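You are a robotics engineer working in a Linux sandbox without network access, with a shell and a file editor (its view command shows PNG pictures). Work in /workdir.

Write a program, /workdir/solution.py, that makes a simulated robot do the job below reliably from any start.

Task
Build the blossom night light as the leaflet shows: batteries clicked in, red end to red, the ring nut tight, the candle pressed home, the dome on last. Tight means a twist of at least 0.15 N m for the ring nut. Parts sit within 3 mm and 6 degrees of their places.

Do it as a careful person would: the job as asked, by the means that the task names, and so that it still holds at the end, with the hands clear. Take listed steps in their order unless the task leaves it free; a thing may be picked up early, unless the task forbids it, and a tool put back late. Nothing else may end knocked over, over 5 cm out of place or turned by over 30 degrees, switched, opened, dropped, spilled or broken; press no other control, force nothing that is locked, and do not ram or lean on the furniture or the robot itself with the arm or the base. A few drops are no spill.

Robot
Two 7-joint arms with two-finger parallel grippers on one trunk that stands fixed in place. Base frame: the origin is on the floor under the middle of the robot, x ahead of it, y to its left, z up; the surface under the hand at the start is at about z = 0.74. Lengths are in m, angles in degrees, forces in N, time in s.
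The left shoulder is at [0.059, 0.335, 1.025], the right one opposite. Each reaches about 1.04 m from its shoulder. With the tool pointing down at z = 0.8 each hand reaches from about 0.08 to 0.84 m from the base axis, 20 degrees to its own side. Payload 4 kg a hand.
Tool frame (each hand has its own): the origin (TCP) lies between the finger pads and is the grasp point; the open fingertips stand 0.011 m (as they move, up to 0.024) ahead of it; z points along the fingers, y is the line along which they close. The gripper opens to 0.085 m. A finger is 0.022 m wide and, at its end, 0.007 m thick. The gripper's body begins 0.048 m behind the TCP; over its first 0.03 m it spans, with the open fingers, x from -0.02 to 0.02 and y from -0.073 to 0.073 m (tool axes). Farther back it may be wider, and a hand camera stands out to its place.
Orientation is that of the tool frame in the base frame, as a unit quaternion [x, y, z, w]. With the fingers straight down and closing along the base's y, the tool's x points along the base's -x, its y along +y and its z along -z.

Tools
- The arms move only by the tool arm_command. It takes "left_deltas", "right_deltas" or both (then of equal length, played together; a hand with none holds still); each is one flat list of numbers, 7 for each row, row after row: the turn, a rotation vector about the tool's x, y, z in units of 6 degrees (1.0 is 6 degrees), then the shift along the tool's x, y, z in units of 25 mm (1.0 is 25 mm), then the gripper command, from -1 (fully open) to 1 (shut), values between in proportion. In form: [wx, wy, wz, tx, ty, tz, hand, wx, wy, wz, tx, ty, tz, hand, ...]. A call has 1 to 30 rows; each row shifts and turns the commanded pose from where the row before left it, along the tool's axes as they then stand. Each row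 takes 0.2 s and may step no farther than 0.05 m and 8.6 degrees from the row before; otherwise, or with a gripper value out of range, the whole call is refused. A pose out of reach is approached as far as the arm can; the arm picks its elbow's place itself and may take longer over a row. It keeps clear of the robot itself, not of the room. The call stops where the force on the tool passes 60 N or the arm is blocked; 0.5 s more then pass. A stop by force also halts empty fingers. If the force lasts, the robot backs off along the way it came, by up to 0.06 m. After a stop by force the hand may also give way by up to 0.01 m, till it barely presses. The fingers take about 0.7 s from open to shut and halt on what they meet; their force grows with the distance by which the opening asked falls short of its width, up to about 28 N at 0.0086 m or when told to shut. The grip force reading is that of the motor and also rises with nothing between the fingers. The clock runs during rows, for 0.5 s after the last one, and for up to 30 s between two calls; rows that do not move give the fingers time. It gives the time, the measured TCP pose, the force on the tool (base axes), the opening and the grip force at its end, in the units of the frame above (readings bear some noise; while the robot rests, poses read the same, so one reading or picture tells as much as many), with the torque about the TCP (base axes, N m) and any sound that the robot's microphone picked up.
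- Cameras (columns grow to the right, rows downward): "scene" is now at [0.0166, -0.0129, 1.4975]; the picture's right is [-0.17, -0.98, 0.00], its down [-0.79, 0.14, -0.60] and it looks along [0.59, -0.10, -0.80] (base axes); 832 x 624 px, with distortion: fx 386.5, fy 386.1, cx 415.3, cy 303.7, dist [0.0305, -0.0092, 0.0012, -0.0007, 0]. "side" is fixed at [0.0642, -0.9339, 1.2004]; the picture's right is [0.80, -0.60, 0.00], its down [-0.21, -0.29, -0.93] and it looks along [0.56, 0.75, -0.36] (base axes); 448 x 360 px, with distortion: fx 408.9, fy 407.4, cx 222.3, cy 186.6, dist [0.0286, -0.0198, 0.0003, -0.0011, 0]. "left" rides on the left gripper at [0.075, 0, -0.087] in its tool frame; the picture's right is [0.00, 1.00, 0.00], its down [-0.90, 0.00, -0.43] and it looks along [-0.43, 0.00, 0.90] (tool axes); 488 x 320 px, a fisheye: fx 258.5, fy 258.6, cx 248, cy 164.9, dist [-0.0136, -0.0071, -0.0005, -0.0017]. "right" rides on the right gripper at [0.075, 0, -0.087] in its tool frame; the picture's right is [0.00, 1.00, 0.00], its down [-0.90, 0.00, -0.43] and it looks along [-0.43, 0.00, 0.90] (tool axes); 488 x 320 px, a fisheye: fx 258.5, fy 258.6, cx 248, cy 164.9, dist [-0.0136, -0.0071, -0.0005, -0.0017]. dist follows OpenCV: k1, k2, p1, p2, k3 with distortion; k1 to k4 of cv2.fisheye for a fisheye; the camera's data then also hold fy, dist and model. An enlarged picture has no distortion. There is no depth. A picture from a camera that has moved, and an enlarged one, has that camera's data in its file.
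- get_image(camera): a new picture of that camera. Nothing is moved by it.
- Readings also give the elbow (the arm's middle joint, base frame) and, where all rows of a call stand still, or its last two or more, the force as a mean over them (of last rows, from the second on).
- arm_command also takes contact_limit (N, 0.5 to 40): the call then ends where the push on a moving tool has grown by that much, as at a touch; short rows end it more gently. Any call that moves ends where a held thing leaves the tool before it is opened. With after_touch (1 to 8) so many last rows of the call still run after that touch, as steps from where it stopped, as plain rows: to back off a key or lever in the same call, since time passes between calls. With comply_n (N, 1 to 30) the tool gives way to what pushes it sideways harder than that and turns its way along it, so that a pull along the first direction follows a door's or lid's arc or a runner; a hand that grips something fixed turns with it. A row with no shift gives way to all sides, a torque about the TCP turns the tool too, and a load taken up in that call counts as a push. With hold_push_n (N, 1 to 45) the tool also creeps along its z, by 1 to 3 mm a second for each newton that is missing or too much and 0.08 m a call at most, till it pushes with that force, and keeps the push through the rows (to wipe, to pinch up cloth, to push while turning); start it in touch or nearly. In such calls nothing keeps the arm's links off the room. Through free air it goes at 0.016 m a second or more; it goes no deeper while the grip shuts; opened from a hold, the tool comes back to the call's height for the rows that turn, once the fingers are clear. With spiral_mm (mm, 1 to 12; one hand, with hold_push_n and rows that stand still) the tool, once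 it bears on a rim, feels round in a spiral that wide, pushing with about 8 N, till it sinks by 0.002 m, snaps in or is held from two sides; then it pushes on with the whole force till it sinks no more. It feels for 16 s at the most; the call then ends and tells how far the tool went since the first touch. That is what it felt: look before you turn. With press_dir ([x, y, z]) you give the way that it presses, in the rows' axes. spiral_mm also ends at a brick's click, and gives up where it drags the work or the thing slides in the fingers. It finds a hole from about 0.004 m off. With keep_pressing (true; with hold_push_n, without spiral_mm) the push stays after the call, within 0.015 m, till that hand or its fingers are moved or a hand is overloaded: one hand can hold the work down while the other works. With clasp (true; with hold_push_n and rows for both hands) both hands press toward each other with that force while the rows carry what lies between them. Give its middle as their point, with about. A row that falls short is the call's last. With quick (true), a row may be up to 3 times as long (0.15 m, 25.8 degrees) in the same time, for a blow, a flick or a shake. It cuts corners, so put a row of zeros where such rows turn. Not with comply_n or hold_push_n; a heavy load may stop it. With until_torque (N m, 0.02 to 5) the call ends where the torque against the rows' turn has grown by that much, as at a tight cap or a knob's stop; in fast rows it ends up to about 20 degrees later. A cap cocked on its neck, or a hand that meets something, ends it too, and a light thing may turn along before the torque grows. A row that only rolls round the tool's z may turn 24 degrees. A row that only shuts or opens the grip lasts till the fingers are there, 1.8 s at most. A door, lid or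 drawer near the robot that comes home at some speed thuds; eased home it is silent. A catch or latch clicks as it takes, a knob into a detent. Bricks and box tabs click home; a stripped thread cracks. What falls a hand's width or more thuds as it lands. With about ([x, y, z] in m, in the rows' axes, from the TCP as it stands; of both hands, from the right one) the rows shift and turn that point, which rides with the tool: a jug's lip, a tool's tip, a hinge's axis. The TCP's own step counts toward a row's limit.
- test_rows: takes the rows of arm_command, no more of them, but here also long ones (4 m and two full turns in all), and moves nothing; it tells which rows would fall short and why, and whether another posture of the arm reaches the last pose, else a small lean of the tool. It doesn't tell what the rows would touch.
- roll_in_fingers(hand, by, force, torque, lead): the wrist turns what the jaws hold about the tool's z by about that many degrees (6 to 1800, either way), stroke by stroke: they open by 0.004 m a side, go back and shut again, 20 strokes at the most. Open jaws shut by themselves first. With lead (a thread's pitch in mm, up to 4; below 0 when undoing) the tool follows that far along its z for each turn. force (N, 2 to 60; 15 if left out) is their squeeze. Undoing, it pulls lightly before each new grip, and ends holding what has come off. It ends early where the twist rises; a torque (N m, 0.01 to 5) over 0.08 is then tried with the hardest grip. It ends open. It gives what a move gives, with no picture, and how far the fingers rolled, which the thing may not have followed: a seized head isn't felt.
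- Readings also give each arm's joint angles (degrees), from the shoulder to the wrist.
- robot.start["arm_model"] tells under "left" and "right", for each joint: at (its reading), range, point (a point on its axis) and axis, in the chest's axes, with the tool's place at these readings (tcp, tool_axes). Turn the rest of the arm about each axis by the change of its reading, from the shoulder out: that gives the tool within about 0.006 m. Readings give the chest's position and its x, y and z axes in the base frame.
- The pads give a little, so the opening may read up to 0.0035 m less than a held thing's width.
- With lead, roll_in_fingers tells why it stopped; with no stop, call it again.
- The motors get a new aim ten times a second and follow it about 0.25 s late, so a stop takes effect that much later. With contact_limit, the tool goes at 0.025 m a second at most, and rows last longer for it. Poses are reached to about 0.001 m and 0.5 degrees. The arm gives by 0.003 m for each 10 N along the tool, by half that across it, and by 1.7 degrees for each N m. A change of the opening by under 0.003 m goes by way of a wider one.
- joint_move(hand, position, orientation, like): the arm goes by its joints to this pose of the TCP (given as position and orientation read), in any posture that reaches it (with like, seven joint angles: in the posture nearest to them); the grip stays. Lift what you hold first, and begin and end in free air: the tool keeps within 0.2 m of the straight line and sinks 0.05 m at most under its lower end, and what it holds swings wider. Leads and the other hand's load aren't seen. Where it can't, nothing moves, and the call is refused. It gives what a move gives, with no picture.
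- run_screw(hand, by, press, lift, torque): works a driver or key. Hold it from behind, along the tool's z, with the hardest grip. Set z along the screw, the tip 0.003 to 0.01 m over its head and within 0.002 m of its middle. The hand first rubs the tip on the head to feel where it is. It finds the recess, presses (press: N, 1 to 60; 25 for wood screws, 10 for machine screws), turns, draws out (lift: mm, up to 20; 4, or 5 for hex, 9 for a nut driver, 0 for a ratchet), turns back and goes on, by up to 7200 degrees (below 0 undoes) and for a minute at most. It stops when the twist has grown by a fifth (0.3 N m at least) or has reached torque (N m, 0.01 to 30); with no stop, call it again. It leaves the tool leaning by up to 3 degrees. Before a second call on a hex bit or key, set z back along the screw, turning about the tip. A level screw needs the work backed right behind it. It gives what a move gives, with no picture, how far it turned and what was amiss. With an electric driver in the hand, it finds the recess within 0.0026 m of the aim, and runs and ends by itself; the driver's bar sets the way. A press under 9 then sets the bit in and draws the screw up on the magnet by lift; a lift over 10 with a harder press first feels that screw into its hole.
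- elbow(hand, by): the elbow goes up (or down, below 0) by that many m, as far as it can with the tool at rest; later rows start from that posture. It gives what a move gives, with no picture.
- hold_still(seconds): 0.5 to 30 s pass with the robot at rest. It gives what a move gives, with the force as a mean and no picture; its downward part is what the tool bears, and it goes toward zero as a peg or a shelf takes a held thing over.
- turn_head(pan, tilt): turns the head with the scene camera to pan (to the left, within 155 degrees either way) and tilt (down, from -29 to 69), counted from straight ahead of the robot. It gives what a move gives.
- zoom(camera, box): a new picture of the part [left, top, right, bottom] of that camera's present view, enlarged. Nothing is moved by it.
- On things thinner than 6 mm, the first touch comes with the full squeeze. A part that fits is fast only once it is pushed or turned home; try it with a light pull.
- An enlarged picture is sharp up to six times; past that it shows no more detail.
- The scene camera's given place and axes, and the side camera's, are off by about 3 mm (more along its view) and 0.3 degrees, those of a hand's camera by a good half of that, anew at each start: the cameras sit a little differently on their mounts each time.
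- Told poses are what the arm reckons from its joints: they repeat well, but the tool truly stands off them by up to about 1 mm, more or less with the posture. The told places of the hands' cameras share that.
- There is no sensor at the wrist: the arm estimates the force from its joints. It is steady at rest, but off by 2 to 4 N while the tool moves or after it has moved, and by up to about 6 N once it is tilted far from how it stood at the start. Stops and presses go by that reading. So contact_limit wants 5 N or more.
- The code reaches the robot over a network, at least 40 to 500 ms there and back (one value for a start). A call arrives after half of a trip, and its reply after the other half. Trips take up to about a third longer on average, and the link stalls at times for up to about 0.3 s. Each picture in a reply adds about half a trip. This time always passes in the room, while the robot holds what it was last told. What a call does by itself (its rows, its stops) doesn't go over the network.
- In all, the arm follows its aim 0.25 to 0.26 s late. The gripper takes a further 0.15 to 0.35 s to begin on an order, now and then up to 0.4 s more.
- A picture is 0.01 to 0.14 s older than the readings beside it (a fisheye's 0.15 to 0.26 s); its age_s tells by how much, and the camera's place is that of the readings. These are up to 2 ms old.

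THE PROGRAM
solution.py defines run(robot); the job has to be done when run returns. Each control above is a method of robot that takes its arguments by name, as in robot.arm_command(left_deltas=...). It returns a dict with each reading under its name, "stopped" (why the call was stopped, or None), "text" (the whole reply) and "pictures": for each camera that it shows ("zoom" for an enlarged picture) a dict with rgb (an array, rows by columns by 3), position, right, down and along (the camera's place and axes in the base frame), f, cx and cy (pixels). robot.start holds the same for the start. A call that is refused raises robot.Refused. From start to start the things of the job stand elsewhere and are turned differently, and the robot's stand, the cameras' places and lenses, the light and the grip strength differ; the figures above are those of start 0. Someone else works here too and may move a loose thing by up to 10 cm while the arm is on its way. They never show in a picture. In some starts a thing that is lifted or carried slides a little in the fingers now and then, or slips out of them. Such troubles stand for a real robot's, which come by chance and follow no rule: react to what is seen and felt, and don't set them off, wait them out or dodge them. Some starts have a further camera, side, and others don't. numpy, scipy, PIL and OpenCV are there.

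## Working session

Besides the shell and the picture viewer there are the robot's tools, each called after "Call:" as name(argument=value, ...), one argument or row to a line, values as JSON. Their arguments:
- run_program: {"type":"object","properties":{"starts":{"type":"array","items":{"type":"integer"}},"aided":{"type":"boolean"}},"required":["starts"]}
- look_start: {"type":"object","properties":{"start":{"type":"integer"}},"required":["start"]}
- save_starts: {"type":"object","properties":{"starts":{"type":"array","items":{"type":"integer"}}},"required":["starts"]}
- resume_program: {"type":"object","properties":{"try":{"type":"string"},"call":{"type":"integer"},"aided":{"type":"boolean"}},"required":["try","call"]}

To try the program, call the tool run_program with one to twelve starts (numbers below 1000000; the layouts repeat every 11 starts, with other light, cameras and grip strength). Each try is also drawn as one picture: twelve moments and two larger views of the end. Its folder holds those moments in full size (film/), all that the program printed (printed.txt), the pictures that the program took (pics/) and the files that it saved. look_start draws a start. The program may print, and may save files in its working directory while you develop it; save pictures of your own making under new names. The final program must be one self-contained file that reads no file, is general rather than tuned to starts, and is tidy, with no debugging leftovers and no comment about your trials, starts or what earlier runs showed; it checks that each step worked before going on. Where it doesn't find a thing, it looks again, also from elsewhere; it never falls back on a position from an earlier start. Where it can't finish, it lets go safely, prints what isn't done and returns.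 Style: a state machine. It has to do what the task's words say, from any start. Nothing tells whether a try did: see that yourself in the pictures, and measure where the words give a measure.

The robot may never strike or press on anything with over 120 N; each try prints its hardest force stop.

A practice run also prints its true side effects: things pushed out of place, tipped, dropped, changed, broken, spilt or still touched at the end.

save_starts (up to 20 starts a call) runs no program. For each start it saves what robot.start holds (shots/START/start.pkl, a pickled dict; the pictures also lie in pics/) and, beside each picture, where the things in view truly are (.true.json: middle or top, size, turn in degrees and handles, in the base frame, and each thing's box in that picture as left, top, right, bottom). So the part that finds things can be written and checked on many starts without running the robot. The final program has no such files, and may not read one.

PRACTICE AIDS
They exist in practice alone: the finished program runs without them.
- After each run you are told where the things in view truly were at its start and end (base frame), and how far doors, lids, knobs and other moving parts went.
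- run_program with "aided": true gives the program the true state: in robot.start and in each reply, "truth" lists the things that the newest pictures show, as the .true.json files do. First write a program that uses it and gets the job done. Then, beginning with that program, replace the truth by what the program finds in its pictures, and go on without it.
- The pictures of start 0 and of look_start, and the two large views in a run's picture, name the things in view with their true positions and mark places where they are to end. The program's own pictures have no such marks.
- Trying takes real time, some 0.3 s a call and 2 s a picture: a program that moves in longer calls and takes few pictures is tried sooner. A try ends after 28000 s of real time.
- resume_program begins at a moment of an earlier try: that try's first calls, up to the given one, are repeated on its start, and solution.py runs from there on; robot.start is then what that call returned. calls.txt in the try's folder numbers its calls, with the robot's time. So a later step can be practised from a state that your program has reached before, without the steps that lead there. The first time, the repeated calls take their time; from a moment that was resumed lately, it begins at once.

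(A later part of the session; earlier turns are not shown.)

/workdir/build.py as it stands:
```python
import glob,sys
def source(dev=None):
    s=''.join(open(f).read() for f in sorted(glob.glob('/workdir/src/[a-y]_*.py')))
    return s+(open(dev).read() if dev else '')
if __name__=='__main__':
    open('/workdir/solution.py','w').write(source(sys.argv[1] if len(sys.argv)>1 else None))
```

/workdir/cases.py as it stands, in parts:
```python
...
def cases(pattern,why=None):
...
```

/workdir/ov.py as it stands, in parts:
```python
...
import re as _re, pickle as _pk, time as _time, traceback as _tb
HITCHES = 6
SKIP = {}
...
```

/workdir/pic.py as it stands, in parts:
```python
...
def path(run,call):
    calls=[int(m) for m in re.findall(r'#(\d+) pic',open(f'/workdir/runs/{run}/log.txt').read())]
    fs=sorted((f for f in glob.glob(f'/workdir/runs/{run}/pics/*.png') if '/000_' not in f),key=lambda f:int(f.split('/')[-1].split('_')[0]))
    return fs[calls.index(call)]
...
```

```bash
cd /workdir && cat src/d_find.py
```

```text
# ---------------------------------------------------------------------------------------------- finding things

@dataclass(eq=False)
class Thing:
    kind: str
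    pose: Pose
    score: float = 1.0
    measured: bool = False

    @property
    def lying(self):
        return self.pose.tilt > 30

    @property
    def inverted(self):
        return self.pose.tilt > 140

    @property
    def middle(self):
        return self.pose(Z * MARKS[self.kind].height) if self.kind in MARKS else self.pose.p

    @property
    def lowest(self):
        return np.vstack(pieces_of(self.kind, self.pose))[:, 2].min()


@dataclass
class Mark:
    """The patch of colour that gives a loose part away, and how the part lies when it is on its side."""
    colour: str
    least: float
    height: float
    lean: float = 0.0


MARKS = {
    'pink': Mark('pink', 150, 46 * MM, 70), 'yellow': Mark('gold', 150, 46 * MM, 70),
    'nut': Mark('brass', 150, 6 * MM), 'battery': Mark('red', 50, 17 * MM, 90),
    'leaf': Mark('green', 150, 28 * MM, 74), 'candle': Mark('flame', 25, 72 * MM, 90),
}
WANTED = {'pink': 2, 'yellow': 2, 'nut': 1, 'battery': 2, 'leaf': 4, 'candle': 1}


def support_height(point, fixtures):
    """Height of the surface under a point."""
    for kind, half, top in (('rack', (118, 56), RACK_TOP), ('rest', (115, 37.5), REST_TOP)):
        if kind in fixtures and np.all(np.abs(fixtures[kind].inverse()(point)[:2]) < vec(*half) * MM):
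            return TABLE + top
    if 'deck' in fixtures and norm(flat(point - fixtures['deck'].p)) < 75 * MM:
        return fixtures['deck'].p[2] + DECK_TOP
    if 'base' in fixtures and norm(flat(point - fixtures['base'].p)) < 90 * MM:
        return TABLE + (RIM_TOP if norm(flat(point - fixtures['base'].p)) > 61 * MM else 14 * MM)
    return TABLE


def guesses(kind, view, pixel, fixtures):
    """Poses in which a loose part would show its mark at a pixel."""
    mark = MARKS[kind]
    points = np.vstack([points for _, points in SHAPES[kind]])
    spins = (0, 30, 60, 90) if kind == 'leaf' else (0,)
    rotations = [] if kind == 'battery' else [turn(Z, spin) for spin in spins]
    if mark.lean:
        rotations += [turn(Z, a) @ turn(Y, mark.lean) @ turn(Z, spin) for a in range(0, 360, 20) for spin in spins[::2]]
    if kind in PICKS:
        rotations += [turn(Y, 180) @ turn(Z, spin) for spin in spins]
    if kind in ('candle', 'nut') and 'base' in fixtures:
        at_post = fixtures['base'] + Z * (POST_TOP - (3 if kind == 'candle' else 6) * MM)
        if norm(view.at_height(pixel, at_post.p[2] + mark.height) - at_post(Z * mark.height)) < 20 * MM:
            yield at_post
    floors = {support_height(view.at_height(pixel, TABLE + h * MM), fixtures) for h in range(0, 100, 8)}
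    for rotation, floor in itertools.product(rotations, floors):
        height = floor - (points @ rotation.T)[:, 2].min()
        if rotation[2, 2] > 0.99 and kind == 'candle':
            height = TABLE + SOCKET_FLOOR
        elif rotation[2, 2] > 0.99 and kind in PICKS and floor >= TABLE + RACK_TOP:
            height -= PICK_DEPTH
        centre = rotation @ Z * mark.height
        place = view.at_height(pixel, height + centre[2]) - centre
        if len(floors) == 1 or any(support_height(place + d * 8 * MM, fixtures) == floor for d in (X, -X, Y, -Y)):
            yield Pose(place, rotation)


def resting_freedoms(kind, pose):
    if 30 < pose.tilt < 140:
        return sliding(yaw=30) + (turns(pose.axis * 60) if kind == 'leaf' else [])
    return sliding(yaw=60 if kind == 'leaf' else 0)


def identify(kind, views, overhead, pixel, fixtures, others=()):
    """The best reading of the patch of colour at a pixel of an overhead map as a part of this kind."""
    poses = list(guesses(kind, overhead, pixel, fixtures))
    if not poses:
        return Thing(kind, Pose(np.zeros(3)), 0)
    wide = [Match(kind, view, poses[0], margin=45 * MM, behind=others) for view in views]
    poses.sort(key=lambda pose: -sum(match.score(pose) for match in wide))
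    found = []
    for pose in [pose for stance in range(3) for pose in [p for p in poses if round(p.tilt / 90) == stance][:2]]:
        matches = [Match(kind, view, pose, pixels=64, behind=others) for view in views]
        pivot = pose(Z * MARKS[kind].height)
        found.append(Thing(kind, *fit(matches, pose, resting_freedoms(kind, pose), pivot, (3, 2, 1, 1))))
        if found[-1].score > 0.8:
            break
    return max(found, key=lambda thing: thing.score - 0.05 * thing.lying)


def lacks_stem(thing, view):
    """Whether a reading is that of a fallen pick whose stem does not show where it would have to."""
    return thing.kind in PICKS and thing.lying and Match(stem(25), view, thing.pose).score(thing.pose) < 0.1


def find_loose(view, fixtures, table, known, missing):
    """The loose parts of the missing kinds in an overhead map, besides the known things."""
    found, parts = [], [thing for thing in known if thing.kind in MARKS]
    skip = view.outline([piece for thing in known for piece in pieces_of(thing.kind, thing.pose)], 3) | ~table
    for alike in (('pink',), ('candle',), ('yellow', 'nut'), ('battery',), ('leaf',)):
        mark, kinds = MARKS[alike[0]], [kind for kind in alike if kind in missing]
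        for _ in range(2 if kinds else 0):
            fresh = []
            for pixel in view.blobs(mark.colour, mark.least, 6000, skip):
                readings = [identify(kind, [view], view, pixel, fixtures, parts) for kind in kinds]
                thing = max(readings, key=lambda t: t.score - 0.25 * lacks_stem(t, view))
                if thing.score > 0.42 and is_free_standing(thing, fixtures) and all(
                        norm(thing.middle - other.middle) > 12 * MM for other in found + fresh):
                    fresh.append(thing)
            found += fresh
            skip |= view.outline([piece for thing in fresh for piece in pieces_of(thing.kind, thing.pose)], 3)
            if not fresh:
                break
    return sorted(found, key=lambda thing: -thing.score)


def measure_loose(thing, views, fixtures, built):
    """A part's pose from close views of where it was last seen, and how well it fits them."""
    mark = MARKS[thing.kind]
    overhead = views[-1].overhead(thing.middle, (0.06, 0.06), 0.4 * MM)
    skip = overhead.outline([piece for other in built for piece in hull_of(other.kind, other.pose, mark.colour)])
    pixels = sorted(overhead.blobs(mark.colour, mark.least, 9000, skip),
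                    key=lambda pixel: norm(pixel - np.array(overhead.size) / 2))
    found = [identify(thing.kind, views, overhead, pixel, fixtures, built) for pixel in pixels[:3]]
    found = [t for t in found if t.score > 0.4 and is_free_standing(t, fixtures)]
    if not found:
        return thing.pose, 0
    best = max(found, key=lambda t: t.score - 6 * norm(t.middle - thing.middle))
    matches = [Match(best.kind, view, best.pose, 8 * MM, 128, behind=built) for view in views]
    freedoms = resting_freedoms(best.kind, best.pose)
    if best.kind in PICKS and not best.lying:
        freedoms += turns(X * 3, Y * 3)
    resting = fit(matches, best.pose, freedoms, best.middle, (3, 2, 1, 1, 1))
    freedoms += shifts(Z * 5 * MM) + turns(X * 8, Y * 8)
    propped = fit(matches, resting[0], freedoms, best.middle, (3, 2, 1, 1, 1))
    gain = propped[1] - resting[1] - (0.03 if best.lying and best.kind in PICKS else 0.1)
    return propped if gain > 0 and Thing(best.kind, propped[0]).lowest > TABLE - 4 * MM else resting


def settled(thing):
    """A part as it comes to rest when it is let go: a pick's stem sinks to the table."""
    excess = thing.pose.tilt - MARKS[thing.kind].lean if thing.kind in PICKS and thing.lying else 0
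    return Thing(thing.kind, thing.pose.turned(turn(cross(thing.pose.axis, Z), excess), thing.middle))


def is_free_standing(thing, fixtures):
    """False for what is only printed on the leaflet or is a fitting of the base."""
    if 'leaflet' in fixtures:
        x, y, _ = fixtures['leaflet'].inverse()(thing.pose.p)
        if x > 8 * MM and abs(y) < 210 * MM:
            return False
    return True


def table_grid(step):
    """Points on the part of the table where things can be."""
    return vec(*itertools.product(np.arange(0.3, 0.85, step), np.arange(-0.5, 0.46, step), [TABLE]))


def table_area(view):
    """The pixels of an overhead map that show the table and what stands on it."""
    grey = cv2.morphologyEx((view.mask('grey') > 0.5).astype(np.uint8), cv2.MORPH_OPEN, np.ones((9, 9)))
    contours, _ = cv2.findContours(grey, cv2.RETR_EXTERNAL, cv2.CHAIN_APPROX_SIMPLE)
    area = np.zeros_like(grey)
    cv2.fillConvexPoly(area, cv2.convexHull(max(contours, key=cv2.contourArea)), 1)
    return area > 0


def find_leaflet(view, table):
    paper = cv2.morphologyEx((blur(view.mask('paper'), 2) > 0.6).astype(np.uint8) * table, cv2.MORPH_OPEN,
                             np.ones((13, 13)))
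    contours, _ = cv2.findContours(paper, cv2.RETR_EXTERNAL, cv2.CHAIN_APPROX_NONE)
    if not contours or cv2.contourArea(cv2.convexHull(max(contours, key=cv2.contourArea))) < 20000:
        return None
    edge = np.array([view.at_height(pixel, TABLE) for pixel in max(contours, key=cv2.contourArea)[::5, 0]])
    front = edge[edge[:, 0] < edge[:, 0].min() + 50 * MM]
    pose = upright(vec(np.median(front[:, 0]), (front[:, 1].min() + front[:, 1].max()) / 2, TABLE))
    return fit([Match('leaflet', view, pose, pixels=200)], pose, sliding(50 * MM, 20))[0]


def find_boards(view, table):
    boards = {}
    for pixel in view.blobs('pine', 8000, 60000, ~table):
        _, labels = cv2.connectedComponents((view.mask('pine') > 0.5).astype(np.uint8))
        rows, columns = np.nonzero(labels)
        label = labels[rows, columns][np.argmin(np.hypot(columns - pixel[0], rows - pixel[1]))]
        corners = cv2.boxPoints(cv2.minAreaRect(np.argwhere(labels == label)[:, ::-1].astype(np.float32)))
        corners = np.array([view.at_height(corner, TABLE + REST_TOP) for corner in corners])
        short, long = sorted((corners[1] - corners[0], corners[2] - corners[1]), key=norm)
        kind = 'rack' if norm(short) > 100 * MM else 'rest'
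        pose = upright(level(corners.mean(0), TABLE), wrap(heading(long) - 90, 180) + 90)
        pose, score = fit([Match(kind, view, pose, 20 * MM, 128)], pose, sliding(yaw=10))
        if score > 0.6:
            boards.setdefault(kind, pose)
    return boards


def find_ring(view, colour, table, inner, outer, height):
    """The middle of the place in an overhead map where a colour best covers a level ring."""
    scale = view.focal / (view.pose.p[2] - height)
    offsets = np.arange(-int(outer * scale), int(outer * scale) + 1)
    radius = np.hypot(offsets, offsets[:, None]) / scale
    cover = cv2.filter2D(view.mask(colour) * table, -1, ((radius > inner) & (radius < outer)).astype(np.float32))
    return view.at_height(cv2.minMaxLoc(cover)[3], height)


def find_deck(view, table):
    middle = find_ring(view, 'lime', table, 20 * MM, 75 * MM, TABLE + DECK_TOP)
    return locate('deck', [view], upright(level(middle, TABLE)), 180)[0]


def propped_on(base, deck, eye):
    """The deck's pose as read from an eye, raised along that sight as far as it overlaps the base."""
    for height in np.arange(0, 0.06, 0.005):
        pose = deck + (eye - deck.p) * height / (eye[2] - TABLE)
        if height >= 0.4 * (0.16 - norm(flat(pose.p - base.p))):
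            break
    return pose


def locate(kind, views, pose, spread, hidden=(), propped=False):
    """The pose of the base, the lamp, the deck or the rack near a given one, or None, and how well its small marks
    show. Its outline tells where it is, and the marks tell its yaw within a spread. Unless propped, it lies level."""
    freedoms = sliding() + (shifts(Z * 20 * MM) + turns(X * 10, Y * 10)) * propped
    for _ in range(1 + 2 * propped):
        outlines = [Match(kind, view, pose, 30 * MM, 160, hidden) for view in views]
        pose, score = fit(outlines, pose, freedoms + turns(Z * 10) * (kind == 'rack'), sigmas=(8, 8, 5, 3, 2, 1))
    if score < 0.65:
        return None, 0
    marks = [Match(kind + ' marks', view, pose, 15 * MM, 200, hidden) for view in views]
    starts = [pose.turned(turn(pose.axis, a)) for a in np.arange(-spread, spread + 1, 5)]
    pose = min(starts, key=lambda start: sum(norm(match.misfit(start, 3)) for match in marks))
    pose, _ = fit(marks + outlines * (kind != 'rack'), pose, freedoms + turns(pose.axis * 20), sigmas=(5, 3, 2, 1, 1))
    return pose, max(match.score(pose) for match in marks)


def measure_deck(views, pose, hidden):
    """The pose of the loose deck from close views, whether it lies on the table or on other things, and its score."""
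    resting = locate('deck', views, upright(level(pose.p, TABLE)), 180, hidden)
    propped = locate('deck', views, pose, 180, hidden, propped=True) if resting[1] < 0.7 else resting
    return propped if propped[1] > resting[1] + 0.08 else resting


def hole_pixels(view, holes):
    """Which of the holes show as clean dark spots near where they are expected, and the pixels of their middles."""
    found = {}
    for i, hole in enumerate(holes):
        if view.shows(hole, 12):
            spot = view.overhead(hole, (9 * MM, 9 * MM), 0.2 * MM)
            value = blur(spot.rgb.max(2), 1)
            rim = np.median(np.concatenate([value[0], value[-1], value[:, 0], value[:, -1]]))
            count, _, stats, centres = cv2.connectedComponentsWithStats((value < 0.68 * rim).astype(np.uint8))
            round_ones = [k for k in range(1, count) if 22 <= stats[k, 2:4].min() and stats[k, 2:4].max() <= 35
                          and stats[k, 4] > 0.68 * stats[k, 2] * stats[k, 3]]
            if len(round_ones) == 1 and not spot.outline(view.hidden).any():
                found[i] = view.project(spot.at_height(centres[round_ones[0]], hole[2]))
    return list(found), np.array(list(found.values())).reshape(-1, 2)


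def find_dome(view, table, lamp=None):
    """The dome is a walnut knob high over a thin brass ring that lies on the bare table. Once it has been over the
    lamp, a knob near there will do."""
    on_table = view.mask('grey') + blur(view.mask('grey'), 12) > 0.4
    brass = cv2.dilate(view.mask('gold') + view.mask('cream') + view.mask('pine'), np.ones((7, 7))) * on_table
    found = []
    for pixel in view.blobs('walnut', 400, 4000):
        pose = upright(level(view.at_height(pixel, TABLE + 143 * MM), TABLE))
        if view.shows(pose.p) and table[tuple(view.project(pose.p).astype(int)[::-1])]:
            pose, score = fit([Match('dome', view, pose, pixels=200)], pose, sliding())
            ring = view.project(pose(lathe((2, 80), sides=60))).astype(np.float32)
            found.append((score + np.mean(cv2.remap(brass, ring[:, :1], ring[:, 1:], cv2.INTER_LINEAR) > 0.5), pose))
        pose = upright(level(view.at_height(pixel, TABLE + RIM_TOP + 143 * MM), TABLE + RIM_TOP))
        if lamp and norm(flat(pose.p - lamp.p)) < 0.2:
            pose, score = fit([Match('knob', view, pose)], pose, sliding())
            found.append((score, pose))
    score, pose = max(found, key=lambda entry: entry[0], default=(0, None))
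    return pose if score > 0.6 else None


def measure_dome(views, pose):
    """The dome's pose from close views of its knob, and its score. Off the table, its rim tells how it leans."""
    for freedoms in (sliding() + shifts(Z * 20 * MM), sliding() + shifts(Z * 5 * MM)):
        matches = [Match('knob', view, pose, 35 * MM, 128) for view in views]
        pose, score = fit(matches, pose, freedoms, sigmas=(10, 6, 3, 2, 1, 1))
    if abs(pose.p[2] - TABLE) < 4 * MM:
        return fit(matches, upright(level(pose.p, TABLE)), sliding(), sigmas=(2, 1, 1))
    knob, leans = pose(Z * 143 * MM), [Z] + [Z + toward(a) * k for k in (0.13, 0.26) for a in range(0, 360, 30)]
    rim, share = max((find_dome_rim(views[-1], knob - unit(lean) * 141 * MM) for lean in leans), key=lambda r: r[1])
    return pose.turned(swing(pose.axis, knob - rim), knob) if share > 0.4 else pose, score


def find_dome_rim(view, middle):
    """The middle of the dome's thin brass rim near where it is expected, and the share of the rim that is seen. Its
    size tells its height."""
    overhead = view.overhead(middle, (0.1, 0.1), 0.4 * MM)
    red, green, blue = cv2.split(blur(overhead.rgb, 1.5))
    warmth = (red + green - 2 * blue) / np.maximum(red + green + blue, 0.1)
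    angles, radii = np.arange(0, 360, 3), np.arange(64, 96, 0.4) * MM
    rays = np.array([toward(angle) for angle in angles])
    pixels = overhead.project(middle + rays[:, None] * radii[:, None]).astype(np.float32)
    ridge = cv2.morphologyEx(cv2.remap(warmth, pixels, None, cv2.INTER_LINEAR), cv2.MORPH_TOPHAT, np.ones((1, 13)))
    found, terms = radii[ridge.argmax(1)], rays + Z
    circle = vec(0, 0, np.median(found))
    for tolerance in (8 * MM, 4 * MM, 2 * MM, MM, MM):
        on_rim = (np.abs(terms @ circle - found) < tolerance) & (ridge.max(1) > 0.02)
        circle = np.linalg.lstsq(terms[on_rim], found[on_rim], rcond=None)[0]
    if abs(circle[2] - DOME_RIM) > 12 * MM:
        return middle, 0
    return view.pose.p + (middle + flat(circle) - view.pose.p) * DOME_RIM / circle[2], on_rim.mean()
```

```bash
cd /workdir && cat > sh.py <<'E'
"""sh.py out cols size run idx-range… : sheet of the program's own zoom pictures (by order number of zooms, or file numbers with f prefix)"""
import sys,glob,cv2,numpy as np,os
out,cols,size,run=sys.argv[1],int(sys.argv[2]),int(sys.argv[3]),sys.argv[4]
d=glob.glob(f'runs/{run}*')[0]
calls=[l.split() for l in open(d+'/calls.txt')]
zc=[int(l[0]) for l in calls if l[-1]=='zoom']
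files=sorted(glob.glob(d+'/pics/*_zoom.png'),key=lambda f:int(os.path.basename(f).split('_')[0]))
m=dict(zip(zc,files))
want=[]
for a in sys.argv[5:]:
    if '-' in a:
        lo,hi=map(int,a.split('-')); want+=[c for c in zc if lo<=c<=hi]
    else: want.append(int(a))
ims=[]
for c in want:
    im=cv2.imread(m[c]); s=size/max(im.shape[:2]); im=cv2.resize(im,None,fx=s,fy=s,interpolation=cv2.INTER_AREA)
    b=np.zeros((size,size,3),np.uint8); b[:im.shape[0],:im.shape[1]]=im
    cv2.putText(b,str(c),(3,14),0,.5,(0,255,255),1); ims.append(b)
while len(ims)%cols: ims.append(np.zeros((size,size,3),np.uint8))
cv2.imwrite(out,np.vstack([np.hstack(ims[i:i+cols]) for i in range(0,len(ims),cols)]))
E
python3 sh.py v/a.png 5 300 027_start77 33-100; python3 sh.py v/b.png 5 300 027_start68 271-324
```

```text
(no output)
```

View /workdir/v/a.png

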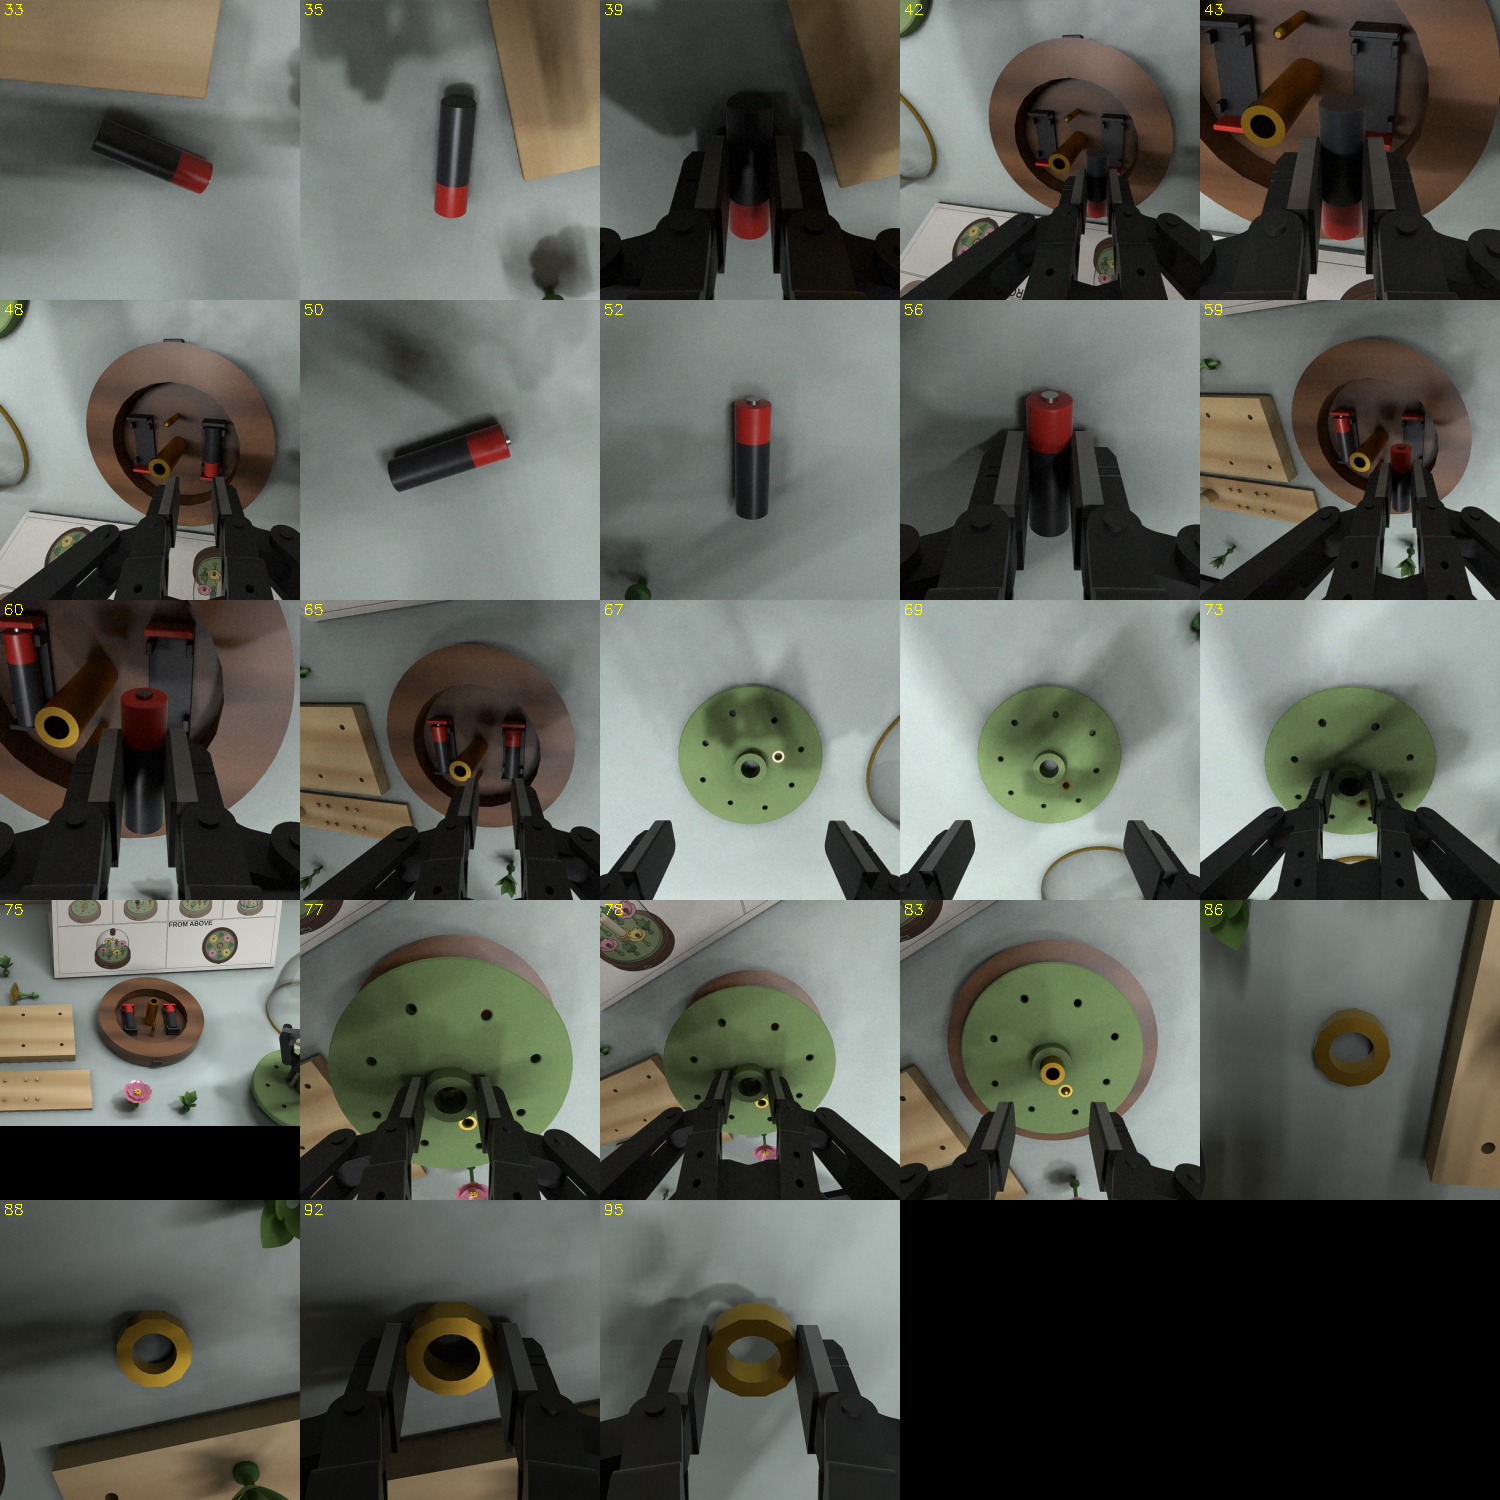

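View /workdir/v/b.png

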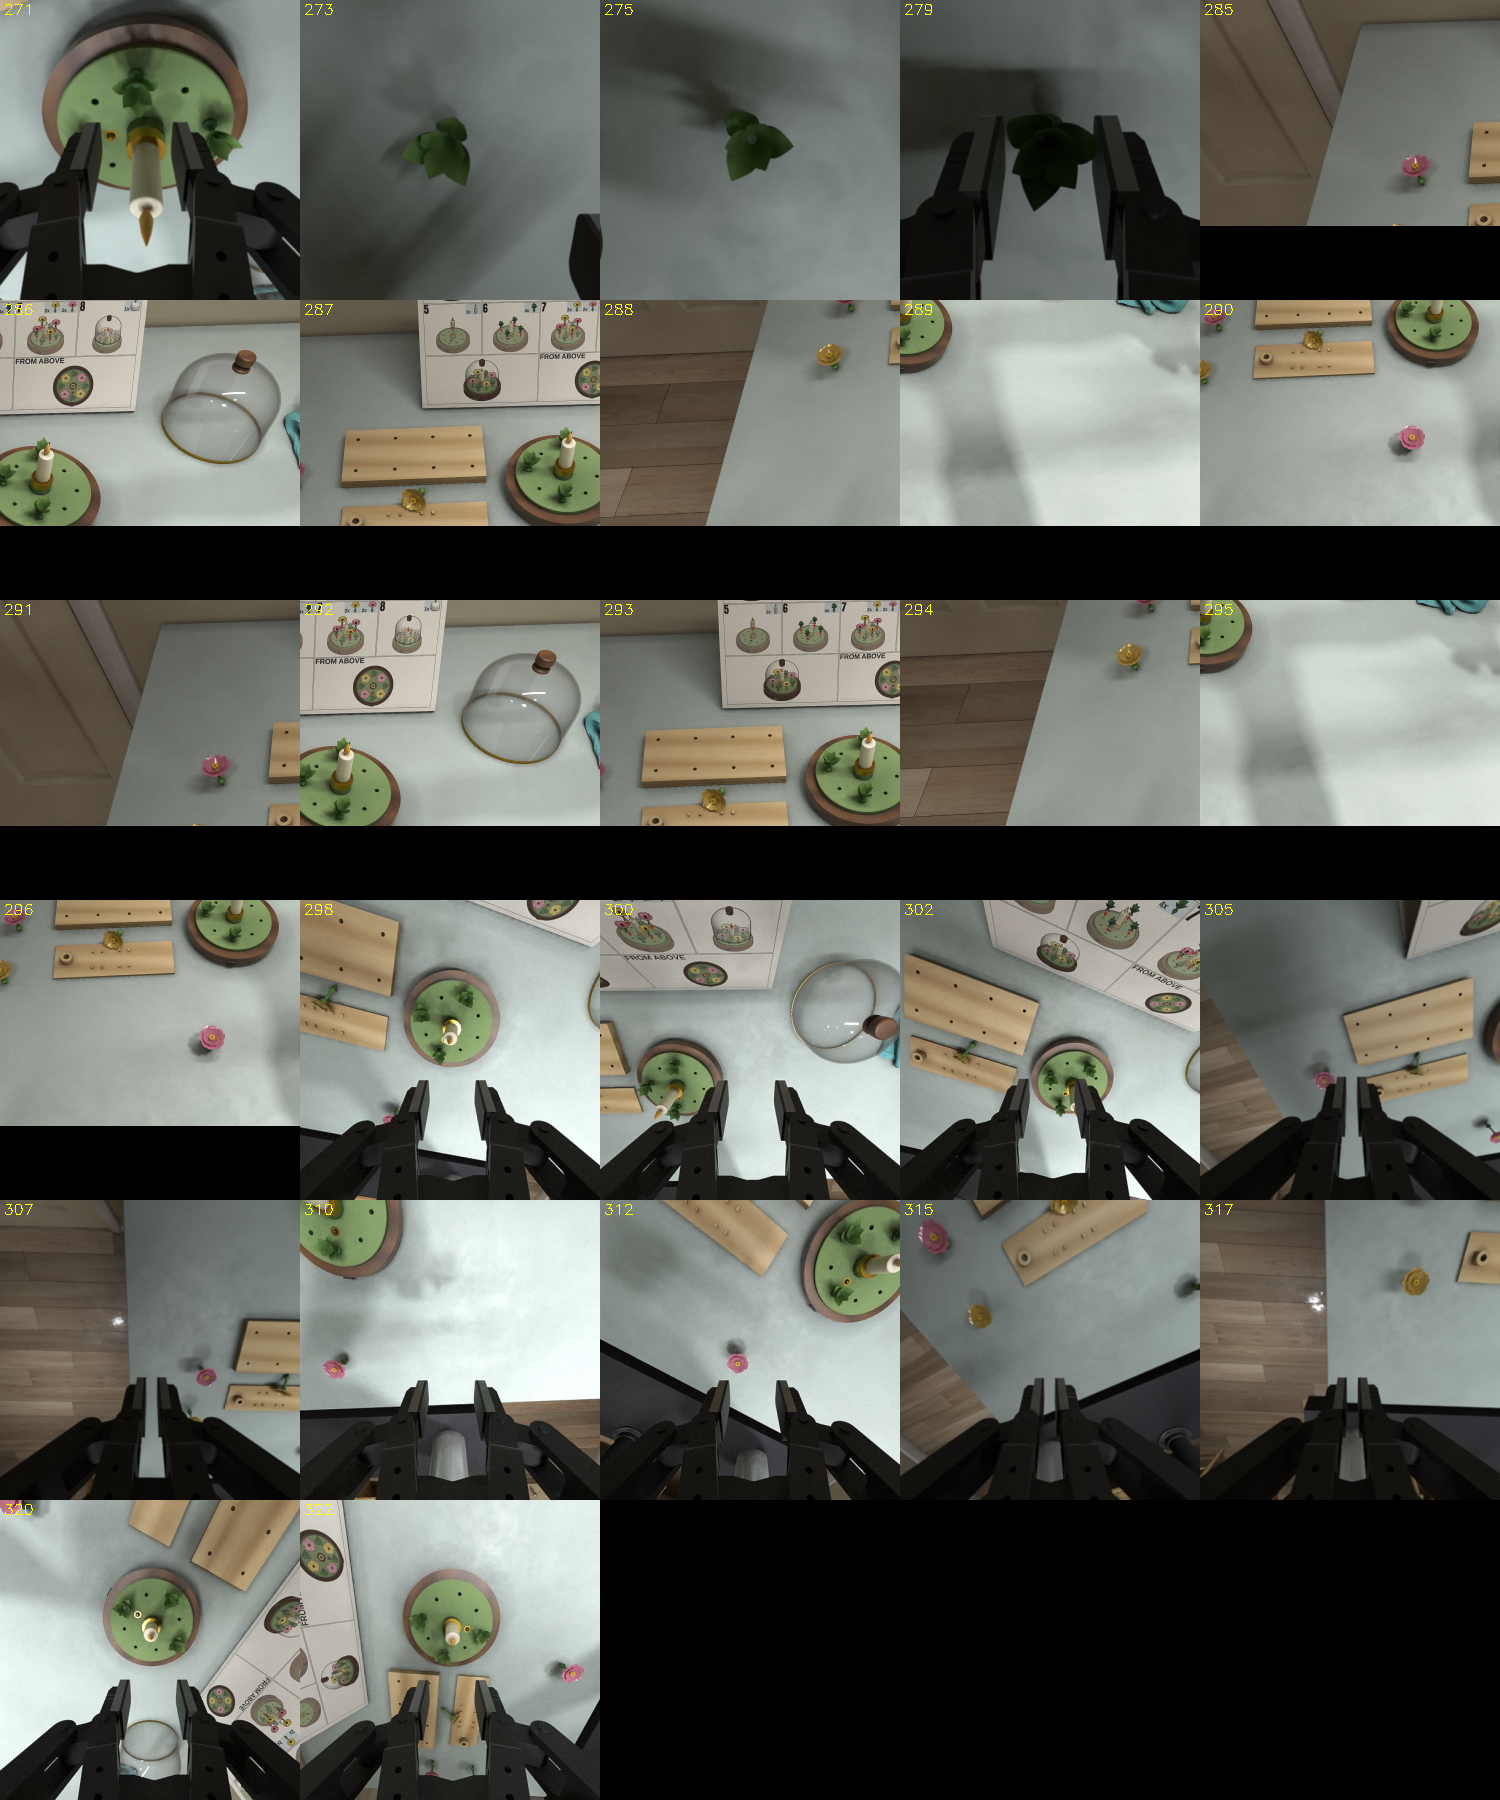

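```bash
cd /workdir
sed -i 's/^HITCHES = 6/HITCHES = 8/' ov.py && python3 build.py ov.py
```

```text
(no output)
```

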